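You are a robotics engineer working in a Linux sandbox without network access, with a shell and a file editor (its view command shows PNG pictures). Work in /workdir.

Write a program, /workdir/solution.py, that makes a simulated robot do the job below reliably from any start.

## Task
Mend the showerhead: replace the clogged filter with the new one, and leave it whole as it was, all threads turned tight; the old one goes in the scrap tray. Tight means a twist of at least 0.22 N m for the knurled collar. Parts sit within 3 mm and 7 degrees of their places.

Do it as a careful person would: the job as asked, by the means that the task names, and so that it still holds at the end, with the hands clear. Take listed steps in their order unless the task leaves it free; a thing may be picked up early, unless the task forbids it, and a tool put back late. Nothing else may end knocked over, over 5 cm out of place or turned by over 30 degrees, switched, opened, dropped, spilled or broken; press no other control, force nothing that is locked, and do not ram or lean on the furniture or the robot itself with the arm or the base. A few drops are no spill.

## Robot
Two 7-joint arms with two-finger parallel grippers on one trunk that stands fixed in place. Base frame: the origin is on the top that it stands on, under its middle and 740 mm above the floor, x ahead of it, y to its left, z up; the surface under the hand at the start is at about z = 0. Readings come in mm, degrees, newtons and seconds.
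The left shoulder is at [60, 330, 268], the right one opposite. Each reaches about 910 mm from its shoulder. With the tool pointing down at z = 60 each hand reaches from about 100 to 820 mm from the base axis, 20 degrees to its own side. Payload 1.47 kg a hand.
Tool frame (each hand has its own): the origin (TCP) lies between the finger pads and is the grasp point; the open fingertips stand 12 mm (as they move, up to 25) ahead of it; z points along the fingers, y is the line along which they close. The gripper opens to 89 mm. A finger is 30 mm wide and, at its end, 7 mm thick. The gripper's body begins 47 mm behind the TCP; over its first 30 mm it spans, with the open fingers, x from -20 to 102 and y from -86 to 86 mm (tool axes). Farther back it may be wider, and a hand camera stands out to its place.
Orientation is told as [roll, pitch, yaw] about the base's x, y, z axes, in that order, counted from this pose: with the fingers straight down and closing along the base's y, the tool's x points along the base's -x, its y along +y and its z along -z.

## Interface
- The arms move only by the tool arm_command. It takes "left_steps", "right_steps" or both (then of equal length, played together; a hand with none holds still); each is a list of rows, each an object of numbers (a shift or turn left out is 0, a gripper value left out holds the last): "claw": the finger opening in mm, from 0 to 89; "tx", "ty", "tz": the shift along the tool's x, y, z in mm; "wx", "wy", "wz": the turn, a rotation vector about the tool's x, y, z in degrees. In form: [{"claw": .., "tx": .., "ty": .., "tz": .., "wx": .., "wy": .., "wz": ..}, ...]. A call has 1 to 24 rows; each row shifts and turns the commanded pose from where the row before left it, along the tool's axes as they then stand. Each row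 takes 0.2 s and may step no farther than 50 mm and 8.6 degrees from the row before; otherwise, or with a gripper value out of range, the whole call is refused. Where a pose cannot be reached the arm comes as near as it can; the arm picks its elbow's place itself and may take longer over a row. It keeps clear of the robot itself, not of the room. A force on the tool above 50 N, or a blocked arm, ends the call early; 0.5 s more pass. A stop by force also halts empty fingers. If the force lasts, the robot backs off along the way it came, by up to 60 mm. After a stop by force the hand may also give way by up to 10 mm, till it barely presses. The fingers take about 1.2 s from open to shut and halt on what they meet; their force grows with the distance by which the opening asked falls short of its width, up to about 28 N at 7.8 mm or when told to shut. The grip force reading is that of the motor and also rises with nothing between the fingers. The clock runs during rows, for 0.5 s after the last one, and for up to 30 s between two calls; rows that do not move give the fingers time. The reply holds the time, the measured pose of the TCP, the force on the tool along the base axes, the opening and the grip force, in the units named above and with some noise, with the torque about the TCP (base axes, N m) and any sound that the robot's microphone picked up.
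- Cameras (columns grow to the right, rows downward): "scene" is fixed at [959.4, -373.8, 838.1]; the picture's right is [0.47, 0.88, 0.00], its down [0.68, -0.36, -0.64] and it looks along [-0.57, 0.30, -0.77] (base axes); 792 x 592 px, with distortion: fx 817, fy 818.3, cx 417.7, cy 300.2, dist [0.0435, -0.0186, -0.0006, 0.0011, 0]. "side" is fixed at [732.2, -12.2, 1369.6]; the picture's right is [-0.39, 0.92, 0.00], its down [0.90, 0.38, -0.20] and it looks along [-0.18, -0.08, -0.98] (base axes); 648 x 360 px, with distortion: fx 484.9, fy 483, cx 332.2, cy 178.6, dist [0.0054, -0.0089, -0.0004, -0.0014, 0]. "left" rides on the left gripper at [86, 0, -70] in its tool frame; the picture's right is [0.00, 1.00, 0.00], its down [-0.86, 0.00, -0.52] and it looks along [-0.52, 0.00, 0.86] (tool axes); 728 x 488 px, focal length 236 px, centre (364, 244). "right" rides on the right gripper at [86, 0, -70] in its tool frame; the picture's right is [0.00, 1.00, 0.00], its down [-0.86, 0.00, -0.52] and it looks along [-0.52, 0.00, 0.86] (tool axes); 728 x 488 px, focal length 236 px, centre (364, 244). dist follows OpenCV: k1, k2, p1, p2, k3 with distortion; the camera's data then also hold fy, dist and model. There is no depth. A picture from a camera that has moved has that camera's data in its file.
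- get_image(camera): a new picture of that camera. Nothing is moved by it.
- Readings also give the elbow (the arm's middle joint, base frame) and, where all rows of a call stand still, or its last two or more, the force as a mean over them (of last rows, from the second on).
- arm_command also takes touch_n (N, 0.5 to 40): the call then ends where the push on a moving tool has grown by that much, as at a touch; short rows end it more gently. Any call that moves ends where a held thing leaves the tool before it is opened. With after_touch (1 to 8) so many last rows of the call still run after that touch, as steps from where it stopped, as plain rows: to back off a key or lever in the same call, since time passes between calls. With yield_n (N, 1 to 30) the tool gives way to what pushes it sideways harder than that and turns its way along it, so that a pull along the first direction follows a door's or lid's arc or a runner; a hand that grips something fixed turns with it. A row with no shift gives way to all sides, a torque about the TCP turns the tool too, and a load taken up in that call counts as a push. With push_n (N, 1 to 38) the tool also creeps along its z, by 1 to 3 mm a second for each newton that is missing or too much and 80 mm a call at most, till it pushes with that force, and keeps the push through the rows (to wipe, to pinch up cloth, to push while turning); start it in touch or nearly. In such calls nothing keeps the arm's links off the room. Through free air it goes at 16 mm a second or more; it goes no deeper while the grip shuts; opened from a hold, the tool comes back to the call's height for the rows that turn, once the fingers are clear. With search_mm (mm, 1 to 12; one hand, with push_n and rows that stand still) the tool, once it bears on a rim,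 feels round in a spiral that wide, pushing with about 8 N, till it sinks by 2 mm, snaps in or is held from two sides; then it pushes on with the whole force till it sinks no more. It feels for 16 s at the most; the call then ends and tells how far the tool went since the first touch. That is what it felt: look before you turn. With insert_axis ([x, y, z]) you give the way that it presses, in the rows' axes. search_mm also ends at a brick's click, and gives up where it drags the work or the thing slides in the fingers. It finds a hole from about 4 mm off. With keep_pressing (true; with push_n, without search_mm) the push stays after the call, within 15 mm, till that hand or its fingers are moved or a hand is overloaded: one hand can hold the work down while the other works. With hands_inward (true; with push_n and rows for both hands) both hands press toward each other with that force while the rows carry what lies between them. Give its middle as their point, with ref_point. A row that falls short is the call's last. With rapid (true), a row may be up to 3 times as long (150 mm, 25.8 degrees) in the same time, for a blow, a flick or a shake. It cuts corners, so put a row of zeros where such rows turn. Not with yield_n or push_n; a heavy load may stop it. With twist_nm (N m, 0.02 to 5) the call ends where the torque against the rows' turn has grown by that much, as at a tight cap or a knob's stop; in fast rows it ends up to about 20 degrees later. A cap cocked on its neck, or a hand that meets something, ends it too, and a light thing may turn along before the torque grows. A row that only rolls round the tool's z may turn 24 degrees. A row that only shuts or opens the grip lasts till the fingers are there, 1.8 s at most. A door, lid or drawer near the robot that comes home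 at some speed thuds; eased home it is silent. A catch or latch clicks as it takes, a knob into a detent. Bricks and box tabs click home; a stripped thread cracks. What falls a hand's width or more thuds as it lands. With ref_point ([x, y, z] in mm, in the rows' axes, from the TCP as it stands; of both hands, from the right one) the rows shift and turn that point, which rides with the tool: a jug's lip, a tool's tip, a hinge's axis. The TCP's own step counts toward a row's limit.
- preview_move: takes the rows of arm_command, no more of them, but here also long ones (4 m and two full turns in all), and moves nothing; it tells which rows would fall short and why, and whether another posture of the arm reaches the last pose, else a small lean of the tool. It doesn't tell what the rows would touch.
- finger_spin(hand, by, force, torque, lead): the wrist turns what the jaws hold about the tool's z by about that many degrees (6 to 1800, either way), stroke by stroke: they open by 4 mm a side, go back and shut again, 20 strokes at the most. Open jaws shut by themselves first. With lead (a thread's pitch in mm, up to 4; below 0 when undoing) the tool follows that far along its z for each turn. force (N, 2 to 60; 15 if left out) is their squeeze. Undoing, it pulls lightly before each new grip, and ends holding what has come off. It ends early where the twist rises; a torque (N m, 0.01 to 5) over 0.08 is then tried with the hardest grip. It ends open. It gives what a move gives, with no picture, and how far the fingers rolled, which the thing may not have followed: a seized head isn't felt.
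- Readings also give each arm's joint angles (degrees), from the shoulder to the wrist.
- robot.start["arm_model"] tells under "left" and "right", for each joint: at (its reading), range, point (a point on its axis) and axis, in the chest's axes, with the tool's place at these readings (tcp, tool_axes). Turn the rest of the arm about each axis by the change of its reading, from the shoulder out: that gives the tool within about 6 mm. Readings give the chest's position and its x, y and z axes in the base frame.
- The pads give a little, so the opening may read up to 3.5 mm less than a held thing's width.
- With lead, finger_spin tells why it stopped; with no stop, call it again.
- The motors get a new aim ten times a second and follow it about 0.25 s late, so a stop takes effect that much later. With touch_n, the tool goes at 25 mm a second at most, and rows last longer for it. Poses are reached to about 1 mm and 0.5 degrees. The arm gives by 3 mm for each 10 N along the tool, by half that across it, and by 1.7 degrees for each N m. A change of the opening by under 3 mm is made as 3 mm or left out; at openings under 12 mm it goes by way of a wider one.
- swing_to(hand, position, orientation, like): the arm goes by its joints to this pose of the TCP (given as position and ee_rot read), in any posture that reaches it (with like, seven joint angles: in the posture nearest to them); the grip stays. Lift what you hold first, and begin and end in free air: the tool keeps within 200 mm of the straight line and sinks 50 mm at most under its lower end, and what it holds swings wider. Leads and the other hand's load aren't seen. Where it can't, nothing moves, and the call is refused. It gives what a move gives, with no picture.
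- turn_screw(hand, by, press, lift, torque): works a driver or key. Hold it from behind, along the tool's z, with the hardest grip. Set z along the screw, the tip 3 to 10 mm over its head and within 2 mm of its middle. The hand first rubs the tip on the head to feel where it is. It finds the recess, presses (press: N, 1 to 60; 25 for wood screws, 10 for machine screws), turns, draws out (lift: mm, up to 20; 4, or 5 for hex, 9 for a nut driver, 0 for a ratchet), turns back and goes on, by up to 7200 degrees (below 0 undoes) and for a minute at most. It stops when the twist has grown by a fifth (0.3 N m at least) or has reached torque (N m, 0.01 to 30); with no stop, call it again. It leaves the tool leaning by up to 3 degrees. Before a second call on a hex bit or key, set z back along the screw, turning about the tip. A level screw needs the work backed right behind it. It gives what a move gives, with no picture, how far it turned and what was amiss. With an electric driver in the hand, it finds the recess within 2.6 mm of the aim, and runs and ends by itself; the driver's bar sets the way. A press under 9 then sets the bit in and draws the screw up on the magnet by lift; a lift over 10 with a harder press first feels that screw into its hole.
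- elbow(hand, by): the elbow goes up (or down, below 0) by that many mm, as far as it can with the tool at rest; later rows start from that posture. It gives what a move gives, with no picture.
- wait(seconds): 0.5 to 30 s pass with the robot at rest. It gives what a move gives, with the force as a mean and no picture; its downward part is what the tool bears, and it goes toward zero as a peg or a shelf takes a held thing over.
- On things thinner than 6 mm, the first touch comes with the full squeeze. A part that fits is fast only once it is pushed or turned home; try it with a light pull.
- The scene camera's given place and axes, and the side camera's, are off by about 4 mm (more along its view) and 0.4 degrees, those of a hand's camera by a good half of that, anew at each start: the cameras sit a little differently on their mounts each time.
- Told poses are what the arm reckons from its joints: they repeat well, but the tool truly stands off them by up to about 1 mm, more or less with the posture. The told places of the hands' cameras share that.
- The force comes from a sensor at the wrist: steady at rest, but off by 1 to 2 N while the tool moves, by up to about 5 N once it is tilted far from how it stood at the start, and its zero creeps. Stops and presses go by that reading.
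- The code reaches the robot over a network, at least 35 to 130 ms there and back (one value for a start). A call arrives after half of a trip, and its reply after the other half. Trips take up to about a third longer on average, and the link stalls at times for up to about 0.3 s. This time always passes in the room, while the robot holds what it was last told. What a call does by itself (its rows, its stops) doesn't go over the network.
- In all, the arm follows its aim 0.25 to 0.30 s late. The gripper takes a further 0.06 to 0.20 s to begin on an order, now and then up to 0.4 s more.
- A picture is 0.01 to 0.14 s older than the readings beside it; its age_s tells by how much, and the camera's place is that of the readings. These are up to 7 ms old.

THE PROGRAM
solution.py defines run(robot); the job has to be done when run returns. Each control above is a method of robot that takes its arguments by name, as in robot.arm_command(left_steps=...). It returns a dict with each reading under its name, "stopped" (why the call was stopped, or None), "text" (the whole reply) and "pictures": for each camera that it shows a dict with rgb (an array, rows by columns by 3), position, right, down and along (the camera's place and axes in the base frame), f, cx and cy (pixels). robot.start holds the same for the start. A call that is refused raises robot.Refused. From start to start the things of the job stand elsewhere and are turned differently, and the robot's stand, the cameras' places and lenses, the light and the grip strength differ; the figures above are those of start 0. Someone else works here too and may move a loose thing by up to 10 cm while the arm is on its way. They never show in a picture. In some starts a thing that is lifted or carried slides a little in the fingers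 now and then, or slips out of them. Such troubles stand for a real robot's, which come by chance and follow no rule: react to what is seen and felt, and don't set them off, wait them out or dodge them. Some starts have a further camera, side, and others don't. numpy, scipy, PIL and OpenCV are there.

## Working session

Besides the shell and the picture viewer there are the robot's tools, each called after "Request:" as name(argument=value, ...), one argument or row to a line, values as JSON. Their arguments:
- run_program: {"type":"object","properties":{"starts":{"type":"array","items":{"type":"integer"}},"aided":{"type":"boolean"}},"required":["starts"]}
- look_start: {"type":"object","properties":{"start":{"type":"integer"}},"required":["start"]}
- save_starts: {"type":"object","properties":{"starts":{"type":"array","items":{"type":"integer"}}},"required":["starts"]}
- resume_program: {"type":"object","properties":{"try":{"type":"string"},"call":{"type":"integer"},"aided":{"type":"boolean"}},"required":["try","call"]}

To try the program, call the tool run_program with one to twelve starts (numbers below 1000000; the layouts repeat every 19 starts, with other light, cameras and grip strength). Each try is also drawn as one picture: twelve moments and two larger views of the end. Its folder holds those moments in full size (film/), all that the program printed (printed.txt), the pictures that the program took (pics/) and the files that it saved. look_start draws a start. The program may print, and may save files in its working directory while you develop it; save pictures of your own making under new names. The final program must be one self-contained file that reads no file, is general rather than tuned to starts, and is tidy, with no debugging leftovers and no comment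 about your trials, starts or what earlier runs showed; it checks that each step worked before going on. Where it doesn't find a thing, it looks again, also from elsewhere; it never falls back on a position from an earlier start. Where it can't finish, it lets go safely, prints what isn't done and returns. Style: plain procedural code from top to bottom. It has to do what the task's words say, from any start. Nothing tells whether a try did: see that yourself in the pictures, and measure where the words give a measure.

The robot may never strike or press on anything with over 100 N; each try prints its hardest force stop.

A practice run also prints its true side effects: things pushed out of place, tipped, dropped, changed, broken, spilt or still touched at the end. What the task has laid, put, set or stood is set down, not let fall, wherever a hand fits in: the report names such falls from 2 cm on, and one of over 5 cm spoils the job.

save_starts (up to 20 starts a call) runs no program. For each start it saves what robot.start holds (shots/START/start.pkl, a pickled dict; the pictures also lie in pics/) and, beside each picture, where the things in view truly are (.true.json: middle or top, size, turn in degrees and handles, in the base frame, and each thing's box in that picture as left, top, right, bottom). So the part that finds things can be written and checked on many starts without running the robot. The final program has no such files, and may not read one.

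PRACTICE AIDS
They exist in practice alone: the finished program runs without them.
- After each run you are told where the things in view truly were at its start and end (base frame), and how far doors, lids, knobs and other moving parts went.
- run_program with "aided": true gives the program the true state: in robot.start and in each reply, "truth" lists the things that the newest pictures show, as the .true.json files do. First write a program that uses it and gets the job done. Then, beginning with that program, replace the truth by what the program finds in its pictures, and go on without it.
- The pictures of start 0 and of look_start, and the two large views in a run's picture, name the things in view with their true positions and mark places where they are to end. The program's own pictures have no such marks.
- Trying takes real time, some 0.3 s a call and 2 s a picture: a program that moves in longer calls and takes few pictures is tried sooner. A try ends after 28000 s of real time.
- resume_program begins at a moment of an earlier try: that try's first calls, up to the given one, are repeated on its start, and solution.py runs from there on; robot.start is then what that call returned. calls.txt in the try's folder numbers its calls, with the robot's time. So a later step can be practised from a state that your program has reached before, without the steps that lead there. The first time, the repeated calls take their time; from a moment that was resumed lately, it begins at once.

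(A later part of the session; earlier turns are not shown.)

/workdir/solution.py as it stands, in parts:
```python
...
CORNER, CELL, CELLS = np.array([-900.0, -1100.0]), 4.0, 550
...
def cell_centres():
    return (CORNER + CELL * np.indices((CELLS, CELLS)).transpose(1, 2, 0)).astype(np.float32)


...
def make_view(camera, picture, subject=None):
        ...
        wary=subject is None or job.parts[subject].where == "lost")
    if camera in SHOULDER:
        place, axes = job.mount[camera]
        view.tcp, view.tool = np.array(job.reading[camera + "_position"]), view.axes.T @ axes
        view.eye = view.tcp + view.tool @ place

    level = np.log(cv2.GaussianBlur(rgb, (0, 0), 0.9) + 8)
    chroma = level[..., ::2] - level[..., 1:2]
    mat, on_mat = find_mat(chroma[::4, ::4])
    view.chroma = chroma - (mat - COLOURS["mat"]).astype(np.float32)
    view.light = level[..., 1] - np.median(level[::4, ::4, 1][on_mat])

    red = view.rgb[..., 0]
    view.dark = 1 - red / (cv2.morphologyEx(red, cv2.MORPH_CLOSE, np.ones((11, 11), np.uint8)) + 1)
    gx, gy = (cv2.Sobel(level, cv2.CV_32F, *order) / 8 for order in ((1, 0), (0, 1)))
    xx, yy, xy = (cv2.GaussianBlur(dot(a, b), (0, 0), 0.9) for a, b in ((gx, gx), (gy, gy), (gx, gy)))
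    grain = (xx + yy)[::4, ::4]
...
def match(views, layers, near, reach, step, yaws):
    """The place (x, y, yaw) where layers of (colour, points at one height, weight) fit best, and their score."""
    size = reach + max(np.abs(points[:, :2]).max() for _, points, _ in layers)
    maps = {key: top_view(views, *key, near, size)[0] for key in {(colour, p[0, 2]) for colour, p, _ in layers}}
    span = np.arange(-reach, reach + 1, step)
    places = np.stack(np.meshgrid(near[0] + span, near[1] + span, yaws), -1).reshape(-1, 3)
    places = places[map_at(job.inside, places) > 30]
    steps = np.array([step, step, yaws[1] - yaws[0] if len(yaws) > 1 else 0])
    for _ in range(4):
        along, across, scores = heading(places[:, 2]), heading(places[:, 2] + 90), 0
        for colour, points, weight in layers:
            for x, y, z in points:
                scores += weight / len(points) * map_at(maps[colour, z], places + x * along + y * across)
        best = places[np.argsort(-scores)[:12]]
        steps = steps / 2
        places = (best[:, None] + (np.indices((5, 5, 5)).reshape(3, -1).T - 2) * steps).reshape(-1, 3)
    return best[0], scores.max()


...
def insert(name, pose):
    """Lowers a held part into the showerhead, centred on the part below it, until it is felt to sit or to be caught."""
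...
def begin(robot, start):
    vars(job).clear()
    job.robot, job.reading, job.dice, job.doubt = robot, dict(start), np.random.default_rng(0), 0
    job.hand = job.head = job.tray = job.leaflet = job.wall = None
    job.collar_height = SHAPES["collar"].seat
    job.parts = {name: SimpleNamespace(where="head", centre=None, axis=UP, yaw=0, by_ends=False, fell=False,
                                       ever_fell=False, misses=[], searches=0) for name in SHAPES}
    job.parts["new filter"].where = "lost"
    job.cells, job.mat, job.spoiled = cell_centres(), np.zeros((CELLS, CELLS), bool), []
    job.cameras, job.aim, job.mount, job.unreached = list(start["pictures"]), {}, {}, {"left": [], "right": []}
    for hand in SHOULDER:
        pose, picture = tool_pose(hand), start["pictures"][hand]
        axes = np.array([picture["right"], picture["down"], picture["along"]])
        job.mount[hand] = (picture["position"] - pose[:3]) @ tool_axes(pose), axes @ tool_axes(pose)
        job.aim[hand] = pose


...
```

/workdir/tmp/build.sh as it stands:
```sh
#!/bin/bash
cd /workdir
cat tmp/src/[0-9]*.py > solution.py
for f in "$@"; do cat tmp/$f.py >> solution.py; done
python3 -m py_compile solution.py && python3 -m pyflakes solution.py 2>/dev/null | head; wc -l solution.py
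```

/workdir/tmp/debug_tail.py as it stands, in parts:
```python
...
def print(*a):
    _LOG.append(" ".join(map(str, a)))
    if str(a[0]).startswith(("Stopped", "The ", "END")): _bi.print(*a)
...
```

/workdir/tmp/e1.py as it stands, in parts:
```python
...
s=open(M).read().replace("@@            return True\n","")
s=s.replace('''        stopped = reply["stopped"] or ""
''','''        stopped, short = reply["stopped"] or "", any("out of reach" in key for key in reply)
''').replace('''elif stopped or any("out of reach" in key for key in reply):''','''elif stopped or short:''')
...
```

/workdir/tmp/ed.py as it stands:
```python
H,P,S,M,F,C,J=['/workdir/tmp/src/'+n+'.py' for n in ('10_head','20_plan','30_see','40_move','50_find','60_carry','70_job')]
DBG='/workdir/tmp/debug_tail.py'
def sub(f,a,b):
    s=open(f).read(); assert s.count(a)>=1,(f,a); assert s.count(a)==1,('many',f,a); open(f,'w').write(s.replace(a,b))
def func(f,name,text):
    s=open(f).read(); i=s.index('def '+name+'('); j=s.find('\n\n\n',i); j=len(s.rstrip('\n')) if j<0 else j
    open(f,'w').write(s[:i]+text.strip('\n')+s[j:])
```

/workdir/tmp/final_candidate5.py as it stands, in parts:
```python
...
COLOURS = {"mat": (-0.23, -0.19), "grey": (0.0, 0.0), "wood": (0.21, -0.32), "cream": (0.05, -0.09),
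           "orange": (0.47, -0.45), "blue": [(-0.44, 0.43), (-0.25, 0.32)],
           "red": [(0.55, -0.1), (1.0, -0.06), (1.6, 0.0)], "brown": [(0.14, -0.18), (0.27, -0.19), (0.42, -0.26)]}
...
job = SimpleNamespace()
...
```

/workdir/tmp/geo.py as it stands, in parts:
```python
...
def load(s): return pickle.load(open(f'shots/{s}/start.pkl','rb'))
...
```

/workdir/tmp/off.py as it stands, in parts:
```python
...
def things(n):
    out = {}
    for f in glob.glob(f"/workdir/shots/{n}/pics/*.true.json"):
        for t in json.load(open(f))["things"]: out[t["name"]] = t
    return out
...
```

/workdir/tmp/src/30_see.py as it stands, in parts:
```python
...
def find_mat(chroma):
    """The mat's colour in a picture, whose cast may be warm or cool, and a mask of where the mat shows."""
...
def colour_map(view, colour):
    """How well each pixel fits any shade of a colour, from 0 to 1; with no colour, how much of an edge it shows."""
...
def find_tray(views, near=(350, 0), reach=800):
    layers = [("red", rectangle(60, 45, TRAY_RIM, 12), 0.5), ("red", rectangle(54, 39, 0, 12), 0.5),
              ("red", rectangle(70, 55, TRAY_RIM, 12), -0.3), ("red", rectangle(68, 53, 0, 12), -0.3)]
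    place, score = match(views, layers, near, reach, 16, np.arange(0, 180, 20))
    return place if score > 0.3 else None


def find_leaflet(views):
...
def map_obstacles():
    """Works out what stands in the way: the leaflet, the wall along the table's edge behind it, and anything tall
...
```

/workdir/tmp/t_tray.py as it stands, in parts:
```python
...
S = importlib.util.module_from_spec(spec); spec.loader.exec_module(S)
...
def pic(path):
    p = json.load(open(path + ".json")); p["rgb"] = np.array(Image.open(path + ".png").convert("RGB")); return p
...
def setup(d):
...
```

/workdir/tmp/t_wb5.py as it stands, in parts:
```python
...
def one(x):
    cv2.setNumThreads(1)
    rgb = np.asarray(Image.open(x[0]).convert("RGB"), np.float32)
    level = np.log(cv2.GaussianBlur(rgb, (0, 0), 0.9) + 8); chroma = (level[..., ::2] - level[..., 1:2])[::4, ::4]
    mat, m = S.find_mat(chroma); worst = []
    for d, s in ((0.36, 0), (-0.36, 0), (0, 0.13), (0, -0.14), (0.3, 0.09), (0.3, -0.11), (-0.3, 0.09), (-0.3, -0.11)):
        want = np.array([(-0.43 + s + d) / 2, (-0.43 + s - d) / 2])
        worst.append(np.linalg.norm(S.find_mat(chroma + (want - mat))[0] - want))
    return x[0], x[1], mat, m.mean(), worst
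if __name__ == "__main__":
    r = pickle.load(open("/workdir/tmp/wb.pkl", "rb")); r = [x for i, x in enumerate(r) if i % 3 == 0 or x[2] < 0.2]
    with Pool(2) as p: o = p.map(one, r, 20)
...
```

Request:
save_starts(
  starts=[1120,1121,1122,1123,1124,1125,1126,1127,1128,1129,1130,1131,1132,1133,1134,1135,1136,1137,1138,1139],
)

```text
shots/1120: start.pkl, pics/000_scene.true.json, pics/000_right.true.json, pics/000_left.true.json, pics/000_side.true.json
shots/1121: start.pkl, pics/000_scene.true.json, pics/000_right.true.json, pics/000_left.true.json, pics/000_side.true.json
shots/1122: start.pkl, pics/000_scene.true.json, pics/000_right.true.json, pics/000_left.true.json, pics/000_side.true.json
shots/1123: start.pkl, pics/000_scene.true.json, pics/000_right.true.json, pics/000_left.true.json, pics/000_side.true.json
shots/1124: start.pkl, pics/000_scene.true.json, pics/000_right.true.json, pics/000_left.true.json, pics/000_side.true.json
shots/1125: start.pkl, pics/000_scene.true.json, pics/000_right.true.json, pics/000_left.true.json, pics/000_side.true.json
shots/1126: start.pkl, pics/000_scene.true.json, pics/000_right.true.json, pics/000_left.true.json, pics/000_side.true.json
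shots/1127: start.pkl, pics/000_scene.true.json, pics/000_right.true.json, pics/000_left.true.json, pics/000_side.true.json
shots/1128: start.pkl, pics/000_scene.true.json, pics/000_right.true.json, pics/000_left.true.json, pics/000_side.true.json
shots/1129: start.pkl, pics/000_scene.true.json, pics/000_right.true.json, pics/000_left.true.json, pics/000_side.true.json
shots/1130: start.pkl, pics/000_scene.true.json, pics/000_right.true.json, pics/000_left.true.json, pics/000_side.true.json
shots/1131: start.pkl, pics/000_scene.true.json, pics/000_right.true.json, pics/000_left.true.json, pics/000_side.true.json
shots/1132: start.pkl, pics/000_scene.true.json, pics/000_right.true.json, pics/000_left.true.json, pics/000_side.true.json
shots/1133: start.pkl, pics/000_scene.true.json, pics/000_right.true.json, pics/000_left.true.json, pics/000_side.true.json
shots/1134: start.pkl, pics/000_scene.true.json, pics/000_right.true.json, pics/000_left.true.json, pics/000_side.true.json
shots/1135: start.pkl, pics/000_scene.true.json, pics/000_right.true.json, pics/000_left.true.json, pics/000_side.true.json
shots/1136: start.pkl, pics/000_scene.true.json, pics/000_right.true.json, pics/000_left.true.json, pics/000_side.true.json
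shots/1137: start.pkl, pics/000_scene.true.json, pics/000_right.true.json, pics/000_left.true.json, pics/000_side.true.json
shots/1138: start.pkl, pics/000_scene.true.json, pics/000_right.true.json, pics/000_left.true.json, pics/000_side.true.json
shots/1139: start.pkl, pics/000_scene.true.json, pics/000_right.true.json, pics/000_left.true.json, pics/000_side.true.json
```

Request:
save_starts(
  starts=[1140,1141,1142,1143,1144,1145,1146,1147,1148,1149,1150,1151,1152,1153,1154,1155,1156,1157,1158,1159],
)

```text
shots/1140: start.pkl, pics/000_scene.true.json, pics/000_right.true.json, pics/000_left.true.json, pics/000_side.true.json
shots/1141: start.pkl, pics/000_scene.true.json, pics/000_right.true.json, pics/000_left.true.json, pics/000_side.true.json
shots/1142: start.pkl, pics/000_scene.true.json, pics/000_right.true.json, pics/000_left.true.json, pics/000_side.true.json
shots/1143: start.pkl, pics/000_scene.true.json, pics/000_right.true.json, pics/000_left.true.json, pics/000_side.true.json
shots/1144: start.pkl, pics/000_scene.true.json, pics/000_right.true.json, pics/000_left.true.json, pics/000_side.true.json
shots/1145: start.pkl, pics/000_scene.true.json, pics/000_right.true.json, pics/000_left.true.json, pics/000_side.true.json
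shots/1146: start.pkl, pics/000_scene.true.json, pics/000_right.true.json, pics/000_left.true.json, pics/000_side.true.json
shots/1147: start.pkl, pics/000_scene.true.json, pics/000_right.true.json, pics/000_left.true.json, pics/000_side.true.json
shots/1148: start.pkl, pics/000_scene.true.json, pics/000_right.true.json, pics/000_left.true.json, pics/000_side.true.json
shots/1149: start.pkl, pics/000_scene.true.json, pics/000_right.true.json, pics/000_left.true.json, pics/000_side.true.json
shots/1150: start.pkl, pics/000_scene.true.json, pics/000_right.true.json, pics/000_left.true.json, pics/000_side.true.json
shots/1151: start.pkl, pics/000_scene.true.json, pics/000_right.true.json, pics/000_left.true.json, pics/000_side.true.json
shots/1152: start.pkl, pics/000_scene.true.json, pics/000_right.true.json, pics/000_left.true.json, pics/000_side.true.json
shots/1153: start.pkl, pics/000_scene.true.json, pics/000_right.true.json, pics/000_left.true.json, pics/000_side.true.json
shots/1154: start.pkl, pics/000_scene.true.json, pics/000_right.true.json, pics/000_left.true.json, pics/000_side.true.json
shots/1155: start.pkl, pics/000_scene.true.json, pics/000_right.true.json, pics/000_left.true.json, pics/000_side.true.json
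shots/1156: start.pkl, pics/000_scene.true.json, pics/000_right.true.json, pics/000_left.true.json, pics/000_side.true.json
shots/1157: start.pkl, pics/000_scene.true.json, pics/000_right.true.json, pics/000_left.true.json, pics/000_side.true.json
shots/1158: start.pkl, pics/000_scene.true.json, pics/000_right.true.json, pics/000_left.true.json, pics/000_side.true.json
shots/1159: start.pkl, pics/000_scene.true.json, pics/000_right.true.json, pics/000_left.true.json, pics/000_side.true.json
```

Request:
save_starts(
  starts=[1160,1161,1162,1163,1164,1165,1166,1167,1168,1169,1170,1171,1172,1173,1174,1175,1176,1177,1178,1179],
)

```text
shots/1160: start.pkl, pics/000_scene.true.json, pics/000_right.true.json, pics/000_left.true.json, pics/000_side.true.json
shots/1161: start.pkl, pics/000_scene.true.json, pics/000_right.true.json, pics/000_left.true.json, pics/000_side.true.json
shots/1162: start.pkl, pics/000_scene.true.json, pics/000_right.true.json, pics/000_left.true.json, pics/000_side.true.json
shots/1163: start.pkl, pics/000_scene.true.json, pics/000_right.true.json, pics/000_left.true.json, pics/000_side.true.json
shots/1164: start.pkl, pics/000_scene.true.json, pics/000_right.true.json, pics/000_left.true.json, pics/000_side.true.json
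shots/1165: start.pkl, pics/000_scene.true.json, pics/000_right.true.json, pics/000_left.true.json, pics/000_side.true.json
shots/1166: start.pkl, pics/000_scene.true.json, pics/000_right.true.json, pics/000_left.true.json, pics/000_side.true.json
shots/1167: start.pkl, pics/000_scene.true.json, pics/000_right.true.json, pics/000_left.true.json, pics/000_side.true.json
shots/1168: start.pkl, pics/000_scene.true.json, pics/000_right.true.json, pics/000_left.true.json, pics/000_side.true.json
shots/1169: start.pkl, pics/000_scene.true.json, pics/000_right.true.json, pics/000_left.true.json, pics/000_side.true.json
shots/1170: start.pkl, pics/000_scene.true.json, pics/000_right.true.json, pics/000_left.true.json, pics/000_side.true.json
shots/1171: start.pkl, pics/000_scene.true.json, pics/000_right.true.json, pics/000_left.true.json, pics/000_side.true.json
shots/1172: start.pkl, pics/000_scene.true.json, pics/000_right.true.json, pics/000_left.true.json, pics/000_side.true.json
shots/1173: start.pkl, pics/000_scene.true.json, pics/000_right.true.json, pics/000_left.true.json, pics/000_side.true.json
shots/1174: start.pkl, pics/000_scene.true.json, pics/000_right.true.json, pics/000_left.true.json, pics/000_side.true.json
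shots/1175: start.pkl, pics/000_scene.true.json, pics/000_right.true.json, pics/000_left.true.json, pics/000_side.true.json
shots/1176: start.pkl, pics/000_scene.true.json, pics/000_right.true.json, pics/000_left.true.json, pics/000_side.true.json
shots/1177: start.pkl, pics/000_scene.true.json, pics/000_right.true.json, pics/000_left.true.json, pics/000_side.true.json
shots/1178: start.pkl, pics/000_scene.true.json, pics/000_right.true.json, pics/000_left.true.json, pics/000_side.true.json
shots/1179: start.pkl, pics/000_scene.true.json, pics/000_right.true.json, pics/000_left.true.json, pics/000_side.true.json
```

Request:
save_starts(
  starts=[1180,1181,1182,1183,1184,1185,1186,1187,1188,1189,1190,1191,1192,1193,1194,1195,1196,1197,1198,1199],
)

```text
shots/1180: start.pkl, pics/000_scene.true.json, pics/000_right.true.json, pics/000_left.true.json, pics/000_side.true.json
shots/1181: start.pkl, pics/000_scene.true.json, pics/000_right.true.json, pics/000_left.true.json, pics/000_side.true.json
shots/1182: start.pkl, pics/000_scene.true.json, pics/000_right.true.json, pics/000_left.true.json, pics/000_side.true.json
shots/1183: start.pkl, pics/000_scene.true.json, pics/000_right.true.json, pics/000_left.true.json, pics/000_side.true.json
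shots/1184: start.pkl, pics/000_scene.true.json, pics/000_right.true.json, pics/000_left.true.json, pics/000_side.true.json
shots/1185: start.pkl, pics/000_scene.true.json, pics/000_right.true.json, pics/000_left.true.json, pics/000_side.true.json
shots/1186: start.pkl, pics/000_scene.true.json, pics/000_right.true.json, pics/000_left.true.json, pics/000_side.true.json
shots/1187: start.pkl, pics/000_scene.true.json, pics/000_right.true.json, pics/000_left.true.json, pics/000_side.true.json
shots/1188: start.pkl, pics/000_scene.true.json, pics/000_right.true.json, pics/000_left.true.json, pics/000_side.true.json
shots/1189: start.pkl, pics/000_scene.true.json, pics/000_right.true.json, pics/000_left.true.json, pics/000_side.true.json
shots/1190: start.pkl, pics/000_scene.true.json, pics/000_right.true.json, pics/000_left.true.json, pics/000_side.true.json
shots/1191: start.pkl, pics/000_scene.true.json, pics/000_right.true.json, pics/000_left.true.json, pics/000_side.true.json
shots/1192: start.pkl, pics/000_scene.true.json, pics/000_right.true.json, pics/000_left.true.json, pics/000_side.true.json
shots/1193: start.pkl, pics/000_scene.true.json, pics/000_right.true.json, pics/000_left.true.json, pics/000_side.true.json
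shots/1194: start.pkl, pics/000_scene.true.json, pics/000_right.true.json, pics/000_left.true.json, pics/000_side.true.json
shots/1195: start.pkl, pics/000_scene.true.json, pics/000_right.true.json, pics/000_left.true.json, pics/000_side.true.json
shots/1196: start.pkl, pics/000_scene.true.json, pics/000_right.true.json, pics/000_left.true.json, pics/000_side.true.json
shots/1197: start.pkl, pics/000_scene.true.json, pics/000_right.true.json, pics/000_left.true.json, pics/000_side.true.json
shots/1198: start.pkl, pics/000_scene.true.json, pics/000_right.true.json, pics/000_left.true.json, pics/000_side.true.json
shots/1199: start.pkl, pics/000_scene.true.json, pics/000_right.true.json, pics/000_left.true.json, pics/000_side.true.json
```

```bash
cd /workdir; cat > tmp/t_screen.py <<'EOF'
exec(open("/workdir/tmp/off.py").read())
from multiprocessing import Pool
def stats(p):
    rgb = p["rgb"].astype(np.float32); level = np.log(cv2.GaussianBlur(rgb, (0, 0), 0.9) + 8)
    mat, on = S.find_mat((level[..., ::2] - level[..., 1:2])[::4, ::4])
    g = rgb[..., 1]; hp = abs(g - cv2.GaussianBlur(g, (0, 0), 2))[::4, ::4]
    bright = np.median(g[::4, ::4][on]); grain = np.median(hp[on]) / (bright + 8)
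    mag = lambda s: np.hypot(*(cv2.Sobel(cv2.GaussianBlur(g, (0, 0), s), cv2.CV_32F, *o) for o in ((1, 0), (0, 1))))
    a, b = mag(0.4), mag(2.0); sharp = np.percentile(a, 99.7) / np.percentile(b, 99.7)
    return dict(warm=mat[0] - mat[1], green=mat.sum(), bright=bright, grain=grain, sharp=sharp, white=(rgb.min(-1) > 245).mean(), on=on.mean())
def one(n):
    cv2.setNumThreads(1)
    d = f"/workdir/shots/{n}"; first = setup(d); t = things(n)
    st = {c: stats(pic(f"{d}/pics/000_{c}")) for c in job.cameras}
    S.map_obstacles(); job.tray = S.find_tray(first)
    return n, st, job.head, job.tray, job.leaflet, t
if __name__ == "__main__":
    with Pool(2) as p: r = p.map(one, range(1000, 1200), 5)
    pickle.dump(r, open("/workdir/tmp/screen.pkl", "wb")); print(r[0])
EOF
time python tmp/t_screen.py
```

```text
(1000, {'left': {'warm': np.float32(-0.001291275), 'green': np.float32(-0.44429207), 'bright': np.float32(118.0), 'grain': np.float32(0.0070611257), 'sharp': np.float32(2.4062676), 'white': np.float64(0.0), 'on': np.float64(0.32944514501891553)}, 'right': {'warm': np.float32(0.00936532), 'green': np.float32(-0.4177034), 'bright': np.float32(103.0), 'grain': np.float32(0.01523951), 'sharp': np.float32(2.7723591), 'white': np.float64(5.62961628535399e-06), 'on': np.float64(0.3662403170599892)}, 'scene': {'warm': np.float32(0.08630514), 'green': np.float32(-0.4472885), 'bright': np.float32(113.0), 'grain': np.float32(0.008442524), 'sharp': np.float32(2.5284855), 'white': np.float64(0.0), 'on': np.float64(0.4362544362544363)}, 'side': {'warm': np.float32(-0.0319736), 'green': np.float32(-0.45124316), 'bright': np.float32(100.0), 'grain': np.float32(0.011880027), 'sharp': np.float32(2.472625), 'white': np.float64(0.01784550754458162), 'on': np.float64(0.251440329218107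)}}, array([305., 195.,   0.]), array([136. ,  82. ,  42.5]), array([485.  ,  63.75, 220.  ]), {'new filter': {'name': 'new filter', 'centre': [367.0, 342.0, 30.0], 'size': [36.0, 36.0, 60.0], 'yaw': -140.0, 'tilt': 0, 'foot_top_z': [0.0, 60.0], 'box': [221, 121, 260, 151]}, 'spray face': {'name': 'spray face', 'centre': [301.0, 194.0, 96.0], 'size': [49.0, 49.0, 30.0], 'yaw': -135.0, 'tilt': 0, 'foot_top_z': [81.0, 112.0], 'box': [22, 48, 93, 101]}, 'knurled collar': {'name': 'knurled collar', 'centre': [301.0, 194.0, 79.0], 'size': [58.0, 58.0, 20.0], 'yaw': -135.0, 'tilt': 0, 'foot_top_z': [69.0, 89.0], 'box': [42, 44, 115, 107]}, 'scrap tray': {'name': 'scrap tray', 'top': [132.0, 78.0, 4.0], 'size': [124.0, 94.0], 'yaw': -137.0}, 'leaflet': {'name': 'leaflet', 'centre': [485.0, 61.0, 133.0], 'size': [420.0, 193.0, 265.0], 'yaw': -140.0, 'tilt': 0, 'foot_top_z': [0.0, 265.0], 'box': [0, 68, 239, 419]}})
real	8m35.159s
user	14m24.714s
sys	0m10.662s
```

```bash
cd /workdir; cat > tmp/t_screen2.py <<'EOF'
import pickle, numpy as np
r = pickle.load(open("/workdir/tmp/screen.pkl", "rb"))
for n, st, head, tray, leaf, t in r:
    msg = []
    f = t.get("spray face") or t.get("knurled collar")
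    if head is None: msg.append("no head" + ("" if f else " (not in view)"))
    elif f and np.linalg.norm(head[:2] - f["centre"][:2]) > 16: msg.append(f"head off {np.linalg.norm(head[:2] - f['centre'][:2]):.0f}")
    if tray is None: msg.append("no tray" + ("" if "scrap tray" in t else " (not in view)"))
    elif "scrap tray" in t and np.linalg.norm(tray[:2] - t["scrap tray"]["top"][:2]) > 18: msg.append(f"tray off {np.linalg.norm(tray[:2] - t['scrap tray']['top'][:2]):.0f}")
    if leaf is None: msg.append("no leaflet")
    elif "leaflet" in t:
        e, a = np.linalg.norm(leaf[:2] - t["leaflet"]["centre"][:2]), (leaf[2] - t["leaflet"]["yaw"] + 180) % 360 - 180
        if e > 20 or abs(a) > 5: msg.append(f"leaflet off {e:.0f} {a:.0f}")
    if msg: print(n, n % 19, len(st), msg)
for key in ("warm", "green", "bright", "grain", "sharp", "white"):
    for cams in (("left", "right"), ("scene",)):
        v = sorted((float(st[c][key]), n, c) for n, st, *_ in r for c in cams)
        print(key, "med", round(v[len(v)//2][0], 3), "low", [(round(a, 3), n, c[0]) for a, n, c in v[:5]], "high", [(round(a, 3), n, c[0]) for a, n, c in v[-5:]])
print(sum(len(x[1]) == 3 for x in r), "without side")
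EOF
python tmp/t_screen2.py
```

```text
Traceback (most recent call last):
  File "/workdir/tmp/t_screen2.py", line 9, in <module>
    elif "scrap tray" in t and np.linalg.norm(tray[:2] - t["scrap tray"]["top"][:2]) > 18: msg.append(f"tray off {np.linalg.norm(tray[:2] - t['scrap tray']['top'][:2]):.0f}")
                                                         ~~~~~~~~~~~~~~~^^^^^^^
KeyError: 'top'
```

```bash
cd /workdir; sed -i 's/^    msg = \[\]$/    msg = []\n    for x in t.values(): x.setdefault("top", x.get("centre")); x.setdefault("centre", x["top"])/' tmp/t_screen2.py; python tmp/t_screen2.py
```

```text
1006 18 4 ['leaflet off 257 -38']
warm med -0.001 low [(-0.223, 1094, 'l'), (-0.185, 1111, 'r'), (-0.181, 1177, 'l'), (-0.177, 1081, 'r'), (-0.158, 1030, 'l')] high [(0.147, 1147, 'r'), (0.153, 1059, 'l'), (0.156, 1152, 'r'), (0.219, 1161, 'l'), (0.315, 1158, 'l')]
warm med 0.006 low [(-0.166, 1184, 's'), (-0.156, 1026, 's'), (-0.152, 1008, 's'), (-0.148, 1005, 's'), (-0.134, 1098, 's')] high [(0.131, 1161, 's'), (0.138, 1147, 's'), (0.154, 1195, 's'), (0.163, 1027, 's'), (0.214, 1066, 's')]
green med -0.439 low [(-0.518, 1040, 'l'), (-0.511, 1027, 'l'), (-0.508, 1173, 'l'), (-0.503, 1177, 'l'), (-0.502, 1138, 'r')] high [(-0.372, 1033, 'l'), (-0.366, 1135, 'r'), (-0.363, 1179, 'l'), (-0.36, 1066, 'l'), (-0.213, 1158, 'l')]
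green med -0.453 low [(-0.531, 1186, 's'), (-0.528, 1072, 's'), (-0.519, 1133, 's'), (-0.515, 1193, 's'), (-0.513, 1038, 's')] high [(-0.391, 1134, 's'), (-0.389, 1179, 's'), (-0.385, 1066, 's'), (-0.372, 1190, 's'), (-0.356, 1126, 's')]
bright med 103.0 low [(76.0, 1126, 'r'), (77.0, 1029, 'r'), (77.0, 1038, 'r'), (77.0, 1077, 'r'), (80.0, 1027, 'l')] high [(145.0, 1152, 'l'), (145.0, 1190, 'r'), (155.0, 1129, 'l'), (162.0, 1187, 'l'), (167.0, 1187, 'r')]
bright med 102.0 low [(71.0, 1155, 's'), (72.0, 1198, 's'), (74.0, 1113, 's'), (76.0, 1145, 's'), (78.0, 1038, 's')] high [(131.0, 1129, 's'), (131.0, 1148, 's'), (135.0, 1152, 's'), (156.0, 1090, 's'), (166.0, 1190, 's')]
grain med 0.008 low [(0.004, 1187, 'l'), (0.004, 1152, 'l'), (0.004, 1190, 'l'), (0.004, 1018, 'l'), (0.004, 1149, 'l')] high [(0.017, 1009, 'l'), (0.017, 1174, 'r'), (0.018, 1069, 'r'), (0.018, 1165, 'l'), (0.019, 1158, 'l')]
grain med 0.009 low [(0.004, 1175, 's'), (0.004, 1161, 's'), (0.005, 1017, 's'), (0.005, 1091, 's'), (0.005, 1069, 's')] high [(0.016, 1162, 's'), (0.017, 1130, 's'), (0.017, 1133, 's'), (0.017, 1057, 's'), (0.018, 1029, 's')]
sharp med 2.501 low [(1.774, 1032, 'l'), (1.78, 1186, 'r'), (1.781, 1053, 'r'), (1.785, 1146, 'r'), (1.785, 1152, 'r')] high [(3.264, 1021, 'l'), (3.305, 1029, 'l'), (3.338, 1161, 'l'), (3.419, 1162, 'r'), (3.436, 1048, 'l')]
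sharp med 2.596 low [(1.989, 1182, 's'), (2.1, 1053, 's'), (2.146, 1022, 's'), (2.148, 1173, 's'), (2.151, 1119, 's')] high [(3.048, 1149, 's'), (3.091, 1169, 's'), (3.145, 1074, 's'), (3.156, 1090, 's'), (3.206, 1178, 's')]
white med 0.0 low [(0.0, 1000, 'l'), (0.0, 1001, 'l'), (0.0, 1002, 'l'), (0.0, 1002, 'r'), (0.0, 1004, 'l')] high [(0.014, 1066, 'l'), (0.028, 1024, 'l'), (0.033, 1187, 'l'), (0.056, 1176, 'l'), (0.089, 1187, 'r')]
white med 0.0 low [(0.0, 1000, 's'), (0.0, 1001, 's'), (0.0, 1003, 's'), (0.0, 1004, 's'), (0.0, 1006, 's')] high [(0.049, 1136, 's'), (0.056, 1190, 's'), (0.063, 1152, 's'), (0.064, 1019, 's'), (0.088, 1166, 's')]
0 without side
```

```bash
cd /workdir; python - <<'EOF'
from PIL import Image
import numpy as np
def row(n): return np.hstack([np.array(Image.open(f"/workdir/shots/{n}/pics/000_{c}.png").convert("RGB").resize((480, 330))) for c in ("scene","side","left","right")])
Image.fromarray(np.vstack([row(n) for n in (1006, 1158, 1187, 1176)])).save("/workdir/tmp/m2.png")
EOF
ls tmp/*.py | tr '\n' ' '; grep -l "side" tmp/*tail*.py; for d in runs/*; do ls $d/pics/000_side.png >/dev/null 2>&1 || echo "no side $d"; done | head
```

```text
tmp/debug_tail.py tmp/dev.py tmp/drop_tail.py tmp/e1.py tmp/e10.py tmp/e2.py tmp/e3.py tmp/e4.py tmp/e5.py tmp/e55.py tmp/e56.py tmp/e6.py tmp/e7.py tmp/e8.py tmp/e9.py tmp/ed.py tmp/exp_keep.py tmp/exp_mount.py tmp/exp_round.py tmp/final_candidate.py tmp/final_candidate2.py tmp/final_candidate3.py tmp/final_candidate4.py tmp/final_candidate5.py tmp/g1.py tmp/g2.py tmp/g3.py tmp/g4.py tmp/geo.py tmp/lib.py tmp/m.py tmp/mc0.py tmp/mc1.py tmp/mc2.py tmp/mc3.py tmp/mc4.py tmp/mc_moved.py tmp/mc_moved2.py tmp/mk_resume.py tmp/mk_scenes.py tmp/mont.py tmp/noside_tail.py tmp/off.py tmp/rep.py tmp/resume_tail.py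 tmp/slip_tail.py tmp/stat_sight.py tmp/stop_tail.py tmp/t_38.py tmp/t_48.py tmp/t_504.py tmp/t_621.py tmp/t_621b.py tmp/t_arm.py tmp/t_cal.py tmp/t_cmp.py tmp/t_col.py tmp/t_col2.py tmp/t_col3.py tmp/t_crop.py tmp/t_dims.py tmp/t_dims2.py tmp/t_disc.py tmp/t_elb.py tmp/t_elb2.py tmp/t_f16.py tmp/t_first.py tmp/t_fit.py tmp/t_flip.py tmp/t_grip.py tmp/t_h.py tmp/t_hand.py tmp/t_hard.py tmp/t_inhand.py tmp/t_kin.py tmp/t_mask.py tmp/t_moved.py tmp/t_nip.py tmp/t_nip2.py tmp/t_one.py tmp/t_place.py tmp/t_plan.py tmp/t_pres.py tmp/t_pull.py tmp/t_r34.py tmp/t_real.py tmp/t_reg.py tmp/t_reg2.py tmp/t_s.py tmp/t_screen.py tmp/t_screen2.py tmp/t_show.py tmp/t_sight.py tmp/t_slide.py tmp/t_start.py tmp/t_tcp.py tmp/t_tray.py tmp/t_tray2.py tmp/t_tray3.py tmp/t_wall.py tmp/t_wb.py tmp/t_wb2.py tmp/t_wb3.py tmp/t_wb4.py tmp/t_wb5.py tmp/t_why.py tmp/t_x.py tmp/noside_tail.py
tmp/resume_tail.py
no side runs/004_start2
no side runs/005_start2
no side runs/006_start2
no side runs/008_start0
no side runs/009_start0
no side runs/010_start0
no side runs/011_start0
no side runs/012_start0
no side runs/013_start0
no side runs/014_start0
```

View /workdir/tmp/m2.png

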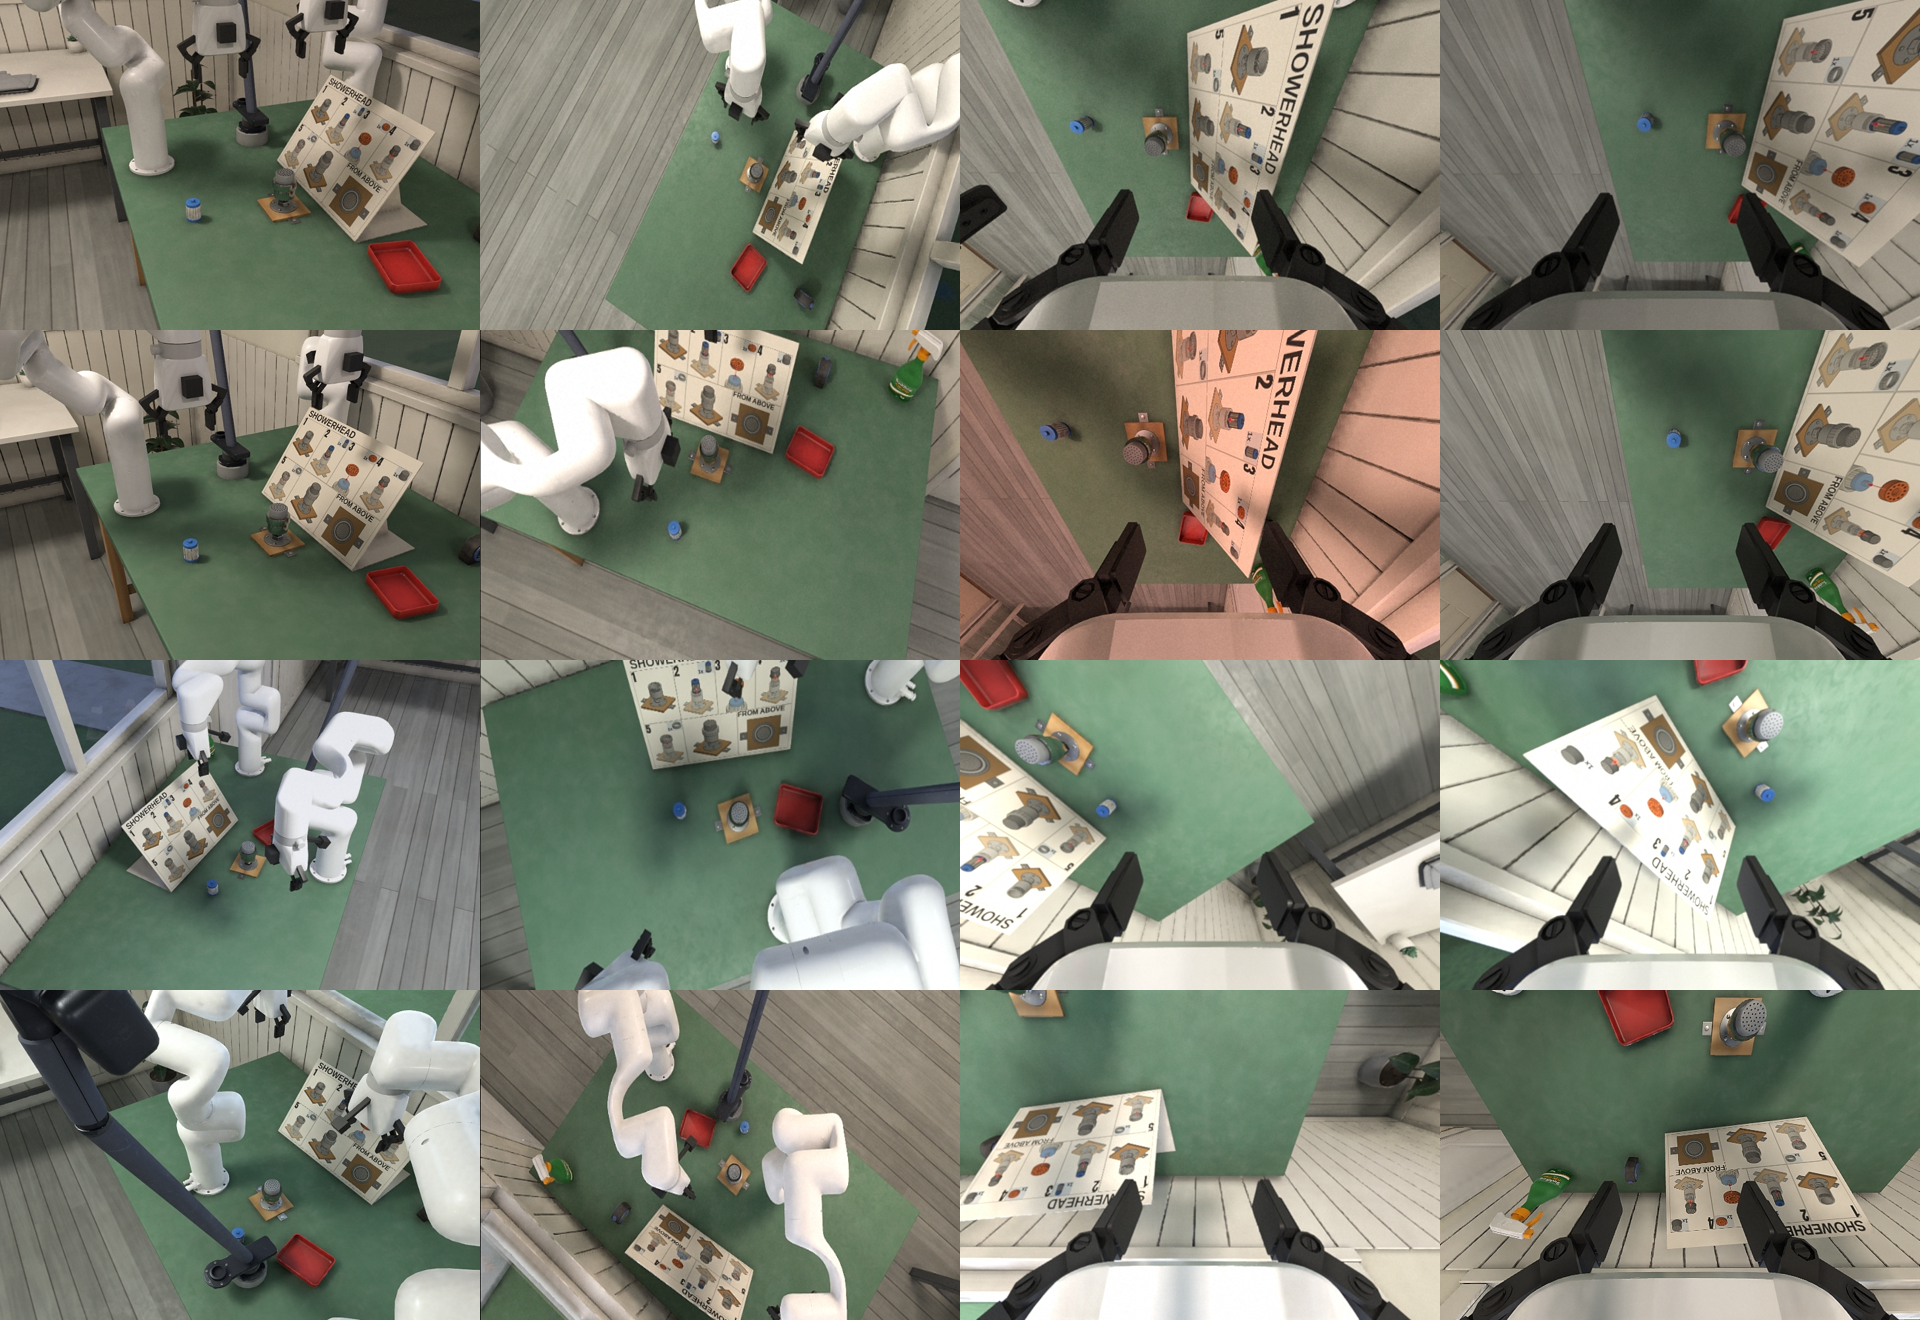

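```bash
cd /workdir; python - <<'EOF'
exec(open('/workdir/tmp/ed.py').read())
func(S, 'find_mat', '''
def find_mat(chroma):
    """The mat's colour in a picture, whose cast may be warm or cool, and a mask of where the mat shows."""
    red, blue = (chroma - COLOURS["mat"]).transpose(2, 0, 1)
    likely = np.exp(-((red + blue) / 0.11) ** 2 - ((red - blue) / 0.3) ** 2)
    mat = np.average(chroma.reshape(-1, 2), 0, likely.ravel())
    for within in (0.14, 0.1, 0.08, 0.08):
        distance = np.linalg.norm(chroma - mat, axis=-1)
        shows = distance <= max(within, np.percentile(distance, 2))
        mat = np.median(chroma[shows], 0)
    return mat, shows
''')
EOF
tmp/build.sh
sed -i 's/((0.36, 0), (-0.36, 0), (0, 0.13), (0, -0.14), (0.3, 0.09), (0.3, -0.11), (-0.3, 0.09), (-0.3, -0.11))/((0.45, 0), (-0.45, 0), (0, 0.25), (0, -0.14), (0.35, 0.25), (0.3, -0.12), (-0.3, 0.2), (-0.3, -0.14), (0, -0.2))/; s/i % 3 == 0/i % 4 == 0/' tmp/t_wb5.py; time python tmp/t_wb5.py
cat > tmp/t_1006.py <<'EOF'
exec(open("/workdir/tmp/off.py").read())
n = 1006; first = setup(f"/workdir/shots/{n}"); t = things(n)["leaflet"]; print(t, job.leaflet)
m = S.match
def spy(views, layers, near, reach, step, yaws):
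    print("global", m(views, layers, near, reach, step, yaws)); print("at truth", m(views, layers, t["centre"], 30, 10, t["yaw"] + np.array([-4, 0, 4.])))
    for c, v in zip(job.cameras, views): print("  ", c, m([v], layers, t["centre"], 30, 10, t["yaw"] + np.array([-4, 0, 4.])))
    return m(views, layers, near, reach, step, yaws)
S.match = spy; S.find_leaflet(first)
ims = [np.hstack([cv2.resize(S.colour_map(x, c) * 255 * (1 - 0.6 * (x.nearness > 0)) + 40 * (x.nearness > 0), (480, 330)) for x in first]) for c in ("cream", "mat")]
Image.fromarray(np.vstack(ims).clip(0, 255).astype(np.uint8)).save("/workdir/tmp/m2.png")
EOF
python tmp/t_1006.py
```

```text
1833 solution.py
1269 [0.     0.0003 0.1138]
057_start149/pics/000_side.png [-0.23 -0.19] [-0.12 -0.35] 0.42
057_start149/pics/013_side.png [-0.23 -0.19] [-0.12 -0.35] 0.4
621 [-0.1  -0.33] [-0.06 -0.3 ]
fails under synthetic casts [0.     0.     0.     0.0087 0.     0.     0.     0.1214 0.9243]
{'name': 'leaflet', 'centre': [376.0, 107.0, 133.0], 'size': [420.0, 193.0, 265.0], 'yaw': 0.0, 'tilt': 0, 'foot_top_z': [0.0, 265.0], 'box': [345, 0, 570, 379]} [128.75 176.25 322.5 ]
global (array([128.75, 176.25, 322.5 ]), np.float32(0.5407236))
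at truth (array([379.75, 105.75,  -1.  ]), np.float32(0.6907932))
   left (array([377.25, 103.25,  -1.  ]), np.float32(0.64835775))
   right (array([376. , 107. ,   0.5]), np.float32(0.6054753))
   scene (array([376., 112.,  -1.]), np.float32(0.6028864))
   side (array([379.75, 103.25,  -0.5 ]), np.float32(0.59301627))
real	2m12.181s
user	3m52.554s
sys	0m9.439s
```

View /workdir/tmp/m2.png

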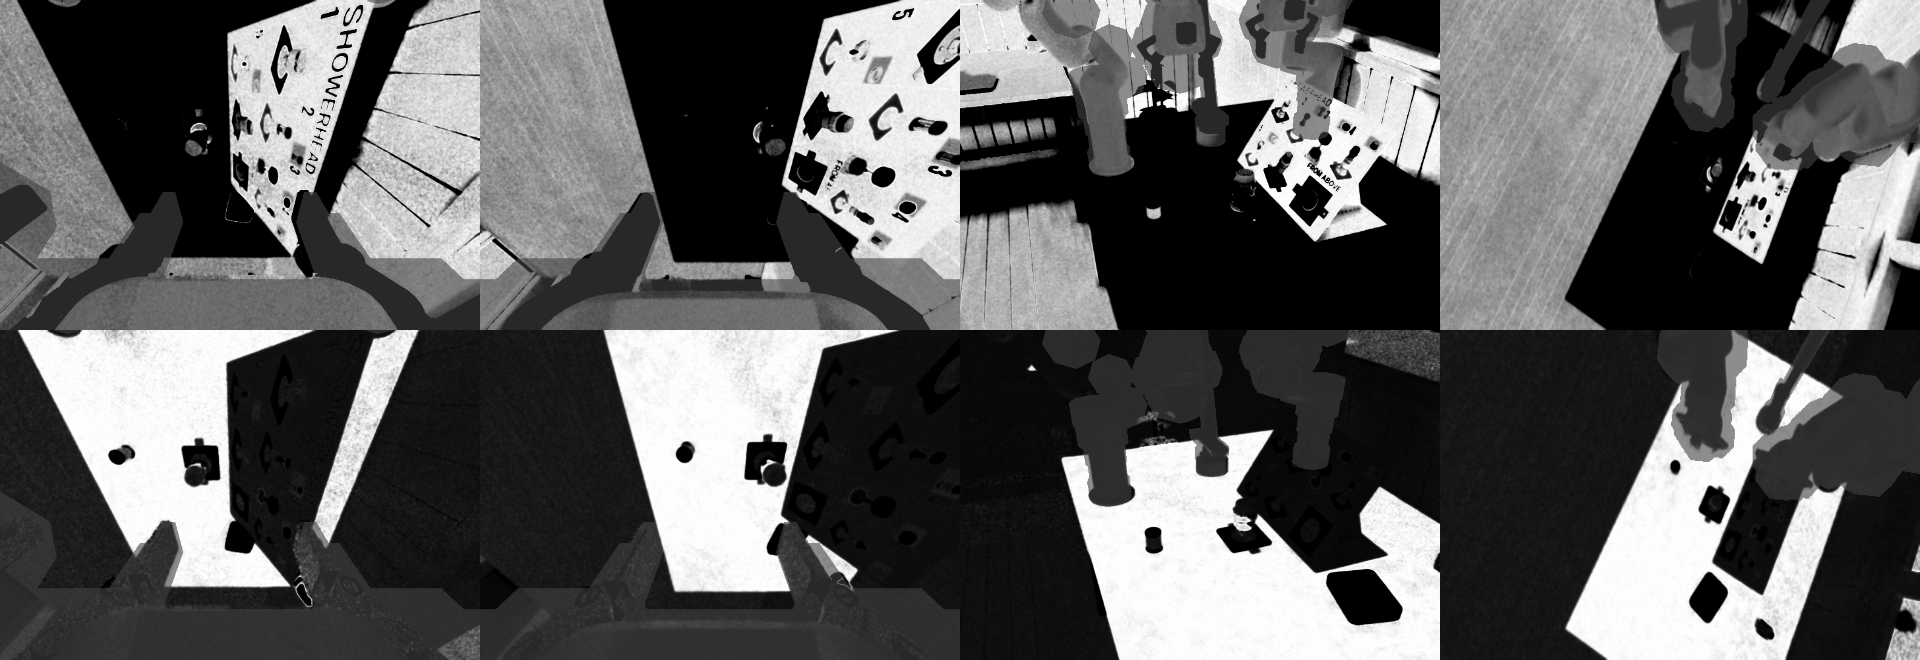

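```bash
cd /workdir; cat > tmp/t_wb6.py <<'EOF'
import pickle, numpy as np
r = pickle.load(open("/workdir/tmp/wb.pkl","rb"))
c = np.arange(60)*0.02 - 0.79
R, B = np.meshgrid(c, c, indexing="ij")
o = []
for x in r:
    if x[2] < 0.06: continue
    h = x[4].astype(float); s = x[1].sum()
    o.append((h[R + B < s - 0.1].sum(), x[2], x[0]))
g = np.array([a[0] for a in o]); m = np.array([a[1] for a in o])
print("greener than mat", np.percentile(g, [50, 90, 99, 99.9, 100]).round(3), "mat", np.percentile(m, [0, 0.1, 1, 5, 50]).round(3))
for i in np.argsort(-g)[:6]: print(o[i])
for i in np.argsort(m)[:6]: print(o[i])
EOF
python tmp/t_wb6.py
```

```text
greener than mat [0.002 0.009 0.022 0.052 0.082] mat [0.103 0.153 0.2   0.242 0.397]
(np.float64(0.08219403028488159), np.float64(0.5702576112412178), '/workdir/runs/056_start142/pics/385_right.png')
(np.float64(0.06895554065704346), np.float64(0.5887677895874617), '/workdir/runs/066_start504/pics/281_right.png')
(np.float64(0.05637925863265991), np.float64(0.18895031395031395), '/workdir/runs/041_start63/pics/000_scene.png')
(np.float64(0.053309857845306396), np.float64(0.18997406497406497), '/workdir/runs/041_start63/pics/490_scene.png')
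(np.float64(0.051745831966400146), np.float64(0.4557286975319762), '/workdir/runs/054_start123/pics/031_right.png')
(np.float64(0.051496684551239014), np.float64(0.1931135681135681), '/workdir/runs/041_start63/pics/019_scene.png')
(np.float64(0.004414379596710205), np.float64(0.10286434876598811), '/workdir/runs/037_start30/pics/184_right.png')
(np.float64(0.00445932149887085), np.float64(0.10308953341740228), '/workdir/runs/037_start30/pics/180_right.png')
(np.float64(0.0), np.float64(0.10980003602954423), '/workdir/runs/057_start147/pics/491_left.png')
(np.float64(0.006654143333435059), np.float64(0.14561042524005488), '/workdir/runs/042_start65/pics/014_side.png')
(np.float64(0.006379663944244385), np.float64(0.151920438957476), '/workdir/runs/042_start65/pics/000_side.png')
(np.float64(0.005968034267425537), np.float64(0.153360768175583), '/workdir/runs/042_start65/pics/288_side.png')
```

```bash
cd /workdir; python - <<'EOF'
exec(open('/workdir/tmp/ed.py').read())
func(S, 'find_mat', '''
def find_mat(camera, chroma):
    """The mat's colour in a picture, and a mask of where it shows. In a camera's first one, it is the greenest area."""
    greenest = chroma[chroma.sum(-1) <= np.percentile(chroma.sum(-1), 22)]
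    mat = job.mat_colours.setdefault(camera, np.median(greenest, 0))
    for within in (0.14, 0.1, 0.08):
        distance = np.linalg.norm(chroma - mat, axis=-1)
        shows = distance <= max(within, np.percentile(distance, 2))
        mat = np.median(chroma[shows], 0)
    return mat, shows
''')
sub(S, 'find_mat(chroma[::4, ::4])', 'find_mat(camera, chroma[::4, ::4])')
sub(J, '''    job.cells, job.mat, job.spoiled = cell_centres(), np.zeros((CELLS, CELLS), bool), []
''', '''    job.cells, job.mat, job.mat_colours, job.spoiled = cell_centres(), np.zeros((CELLS, CELLS), bool), {}, []
''')
sub(S, '''    for _ in range(4):
        along, across, scores''', '''    for kept in (200, 40, 12, 1):
        along, across, scores''')
sub(S, 'np.argsort(-scores)[:12]', 'np.argsort(-scores)[:kept]')
EOF
tmp/build.sh; awk 'length>120' solution.py
cat > tmp/t_wb7.py <<'EOF'
import sys, pickle, glob, collections, numpy as np, cv2
sys.path.insert(0, "/workdir"); import solution as S
from PIL import Image
from multiprocessing import Pool
def chroma(f):
    level = np.log(cv2.GaussianBlur(np.asarray(Image.open(f).convert("RGB"), np.float32), (0, 0), 0.9) + 8)
    return (level[..., ::2] - level[..., 1:2])[::4, ::4]
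def one(xs):
    cv2.setNumThreads(1); S.job.mat_colours = {}; out = []
    for f, old in xs:
        mat, m = S.find_mat("c", chroma(f)); out.append((f, old, mat, m.mean(), np.linalg.norm(S.job.mat_colours["c"] - mat)))
    return out
if __name__ == "__main__":
    g = collections.defaultdict(list)
    for x in pickle.load(open("/workdir/tmp/wb.pkl", "rb")):
        p = x[0].split("/"); g[p[3], p[5][4:-4]].append((x[0], x[1]))
    jobs = [v[:1] + v[1::2] for v in g.values() if "/000_" in v[0][0]]
    for n, st, *_ in pickle.load(open("/workdir/tmp/screen.pkl", "rb")):
        jobs += [[(f"/workdir/shots/{n}/pics/000_{c}.png", np.array([s["green"] + s["warm"], s["green"] - s["warm"]]) / 2)] for c, s in st.items()]
    with Pool(2) as p: o = sum(p.map(one, jobs, 10), [])
    d = np.array([np.linalg.norm(x[1] - x[2]) for x in o]); print(len(o), np.percentile(d, [50, 90, 95]).round(4), "seed off", np.percentile([x[4] for x in o], [50, 99, 100]).round(3))
    for x, e in zip(o, d):
        if (e > 0.01 and "start621" not in x[0]) or x[3] < 0.1: print(x[0][14:], x[1].round(2), x[2].round(2), round(x[3], 2))
    m = np.array([x[2] for x in o if "start621/" in x[0] and "right" in x[0]]); print("621", m.min(0).round(2), m.max(0).round(2))
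EOF
time python tmp/t_wb7.py; time python tmp/t_1006.py
```

```text
1832 solution.py
3731 [0.     0.0001 0.0001] seed off [0.014 0.047 0.061]
057_start149/pics/000_side.png [-0.23 -0.19] [-0.12 -0.35] 0.42
057_start149/pics/013_side.png [-0.23 -0.19] [-0.12 -0.35] 0.4
064_start506/pics/127_right.png [-0.36 -0.15] [-0.37 -0.14] 0.33
621 [-0.11 -0.33] [-0.06 -0.28]
{'name': 'leaflet', 'centre': [376.0, 107.0, 133.0], 'size': [420.0, 193.0, 265.0], 'yaw': 0.0, 'tilt': 0, 'foot_top_z': [0.0, 265.0], 'box': [345, 0, 570, 379]} [380. 105.   0.]
global (array([380., 105.,   0.]), np.float32(0.68949664))
at truth (array([379.75, 105.75,  -1.  ]), np.float32(0.69078076))
   left (array([372.25, 102.  ,  -1.  ]), np.float32(0.64344585))
   right (array([374.75, 107.  ,   1.5 ]), np.float32(0.6090047))
   scene (array([376., 112.,  -1.]), np.float32(0.6028864))
   side (array([379.75, 103.25,  -0.5 ]), np.float32(0.59301627))
real	2m35.728s
user	3m12.907s
sys	0m24.729s

real	0m9.432s
user	0m9.372s
sys	0m0.588s
```

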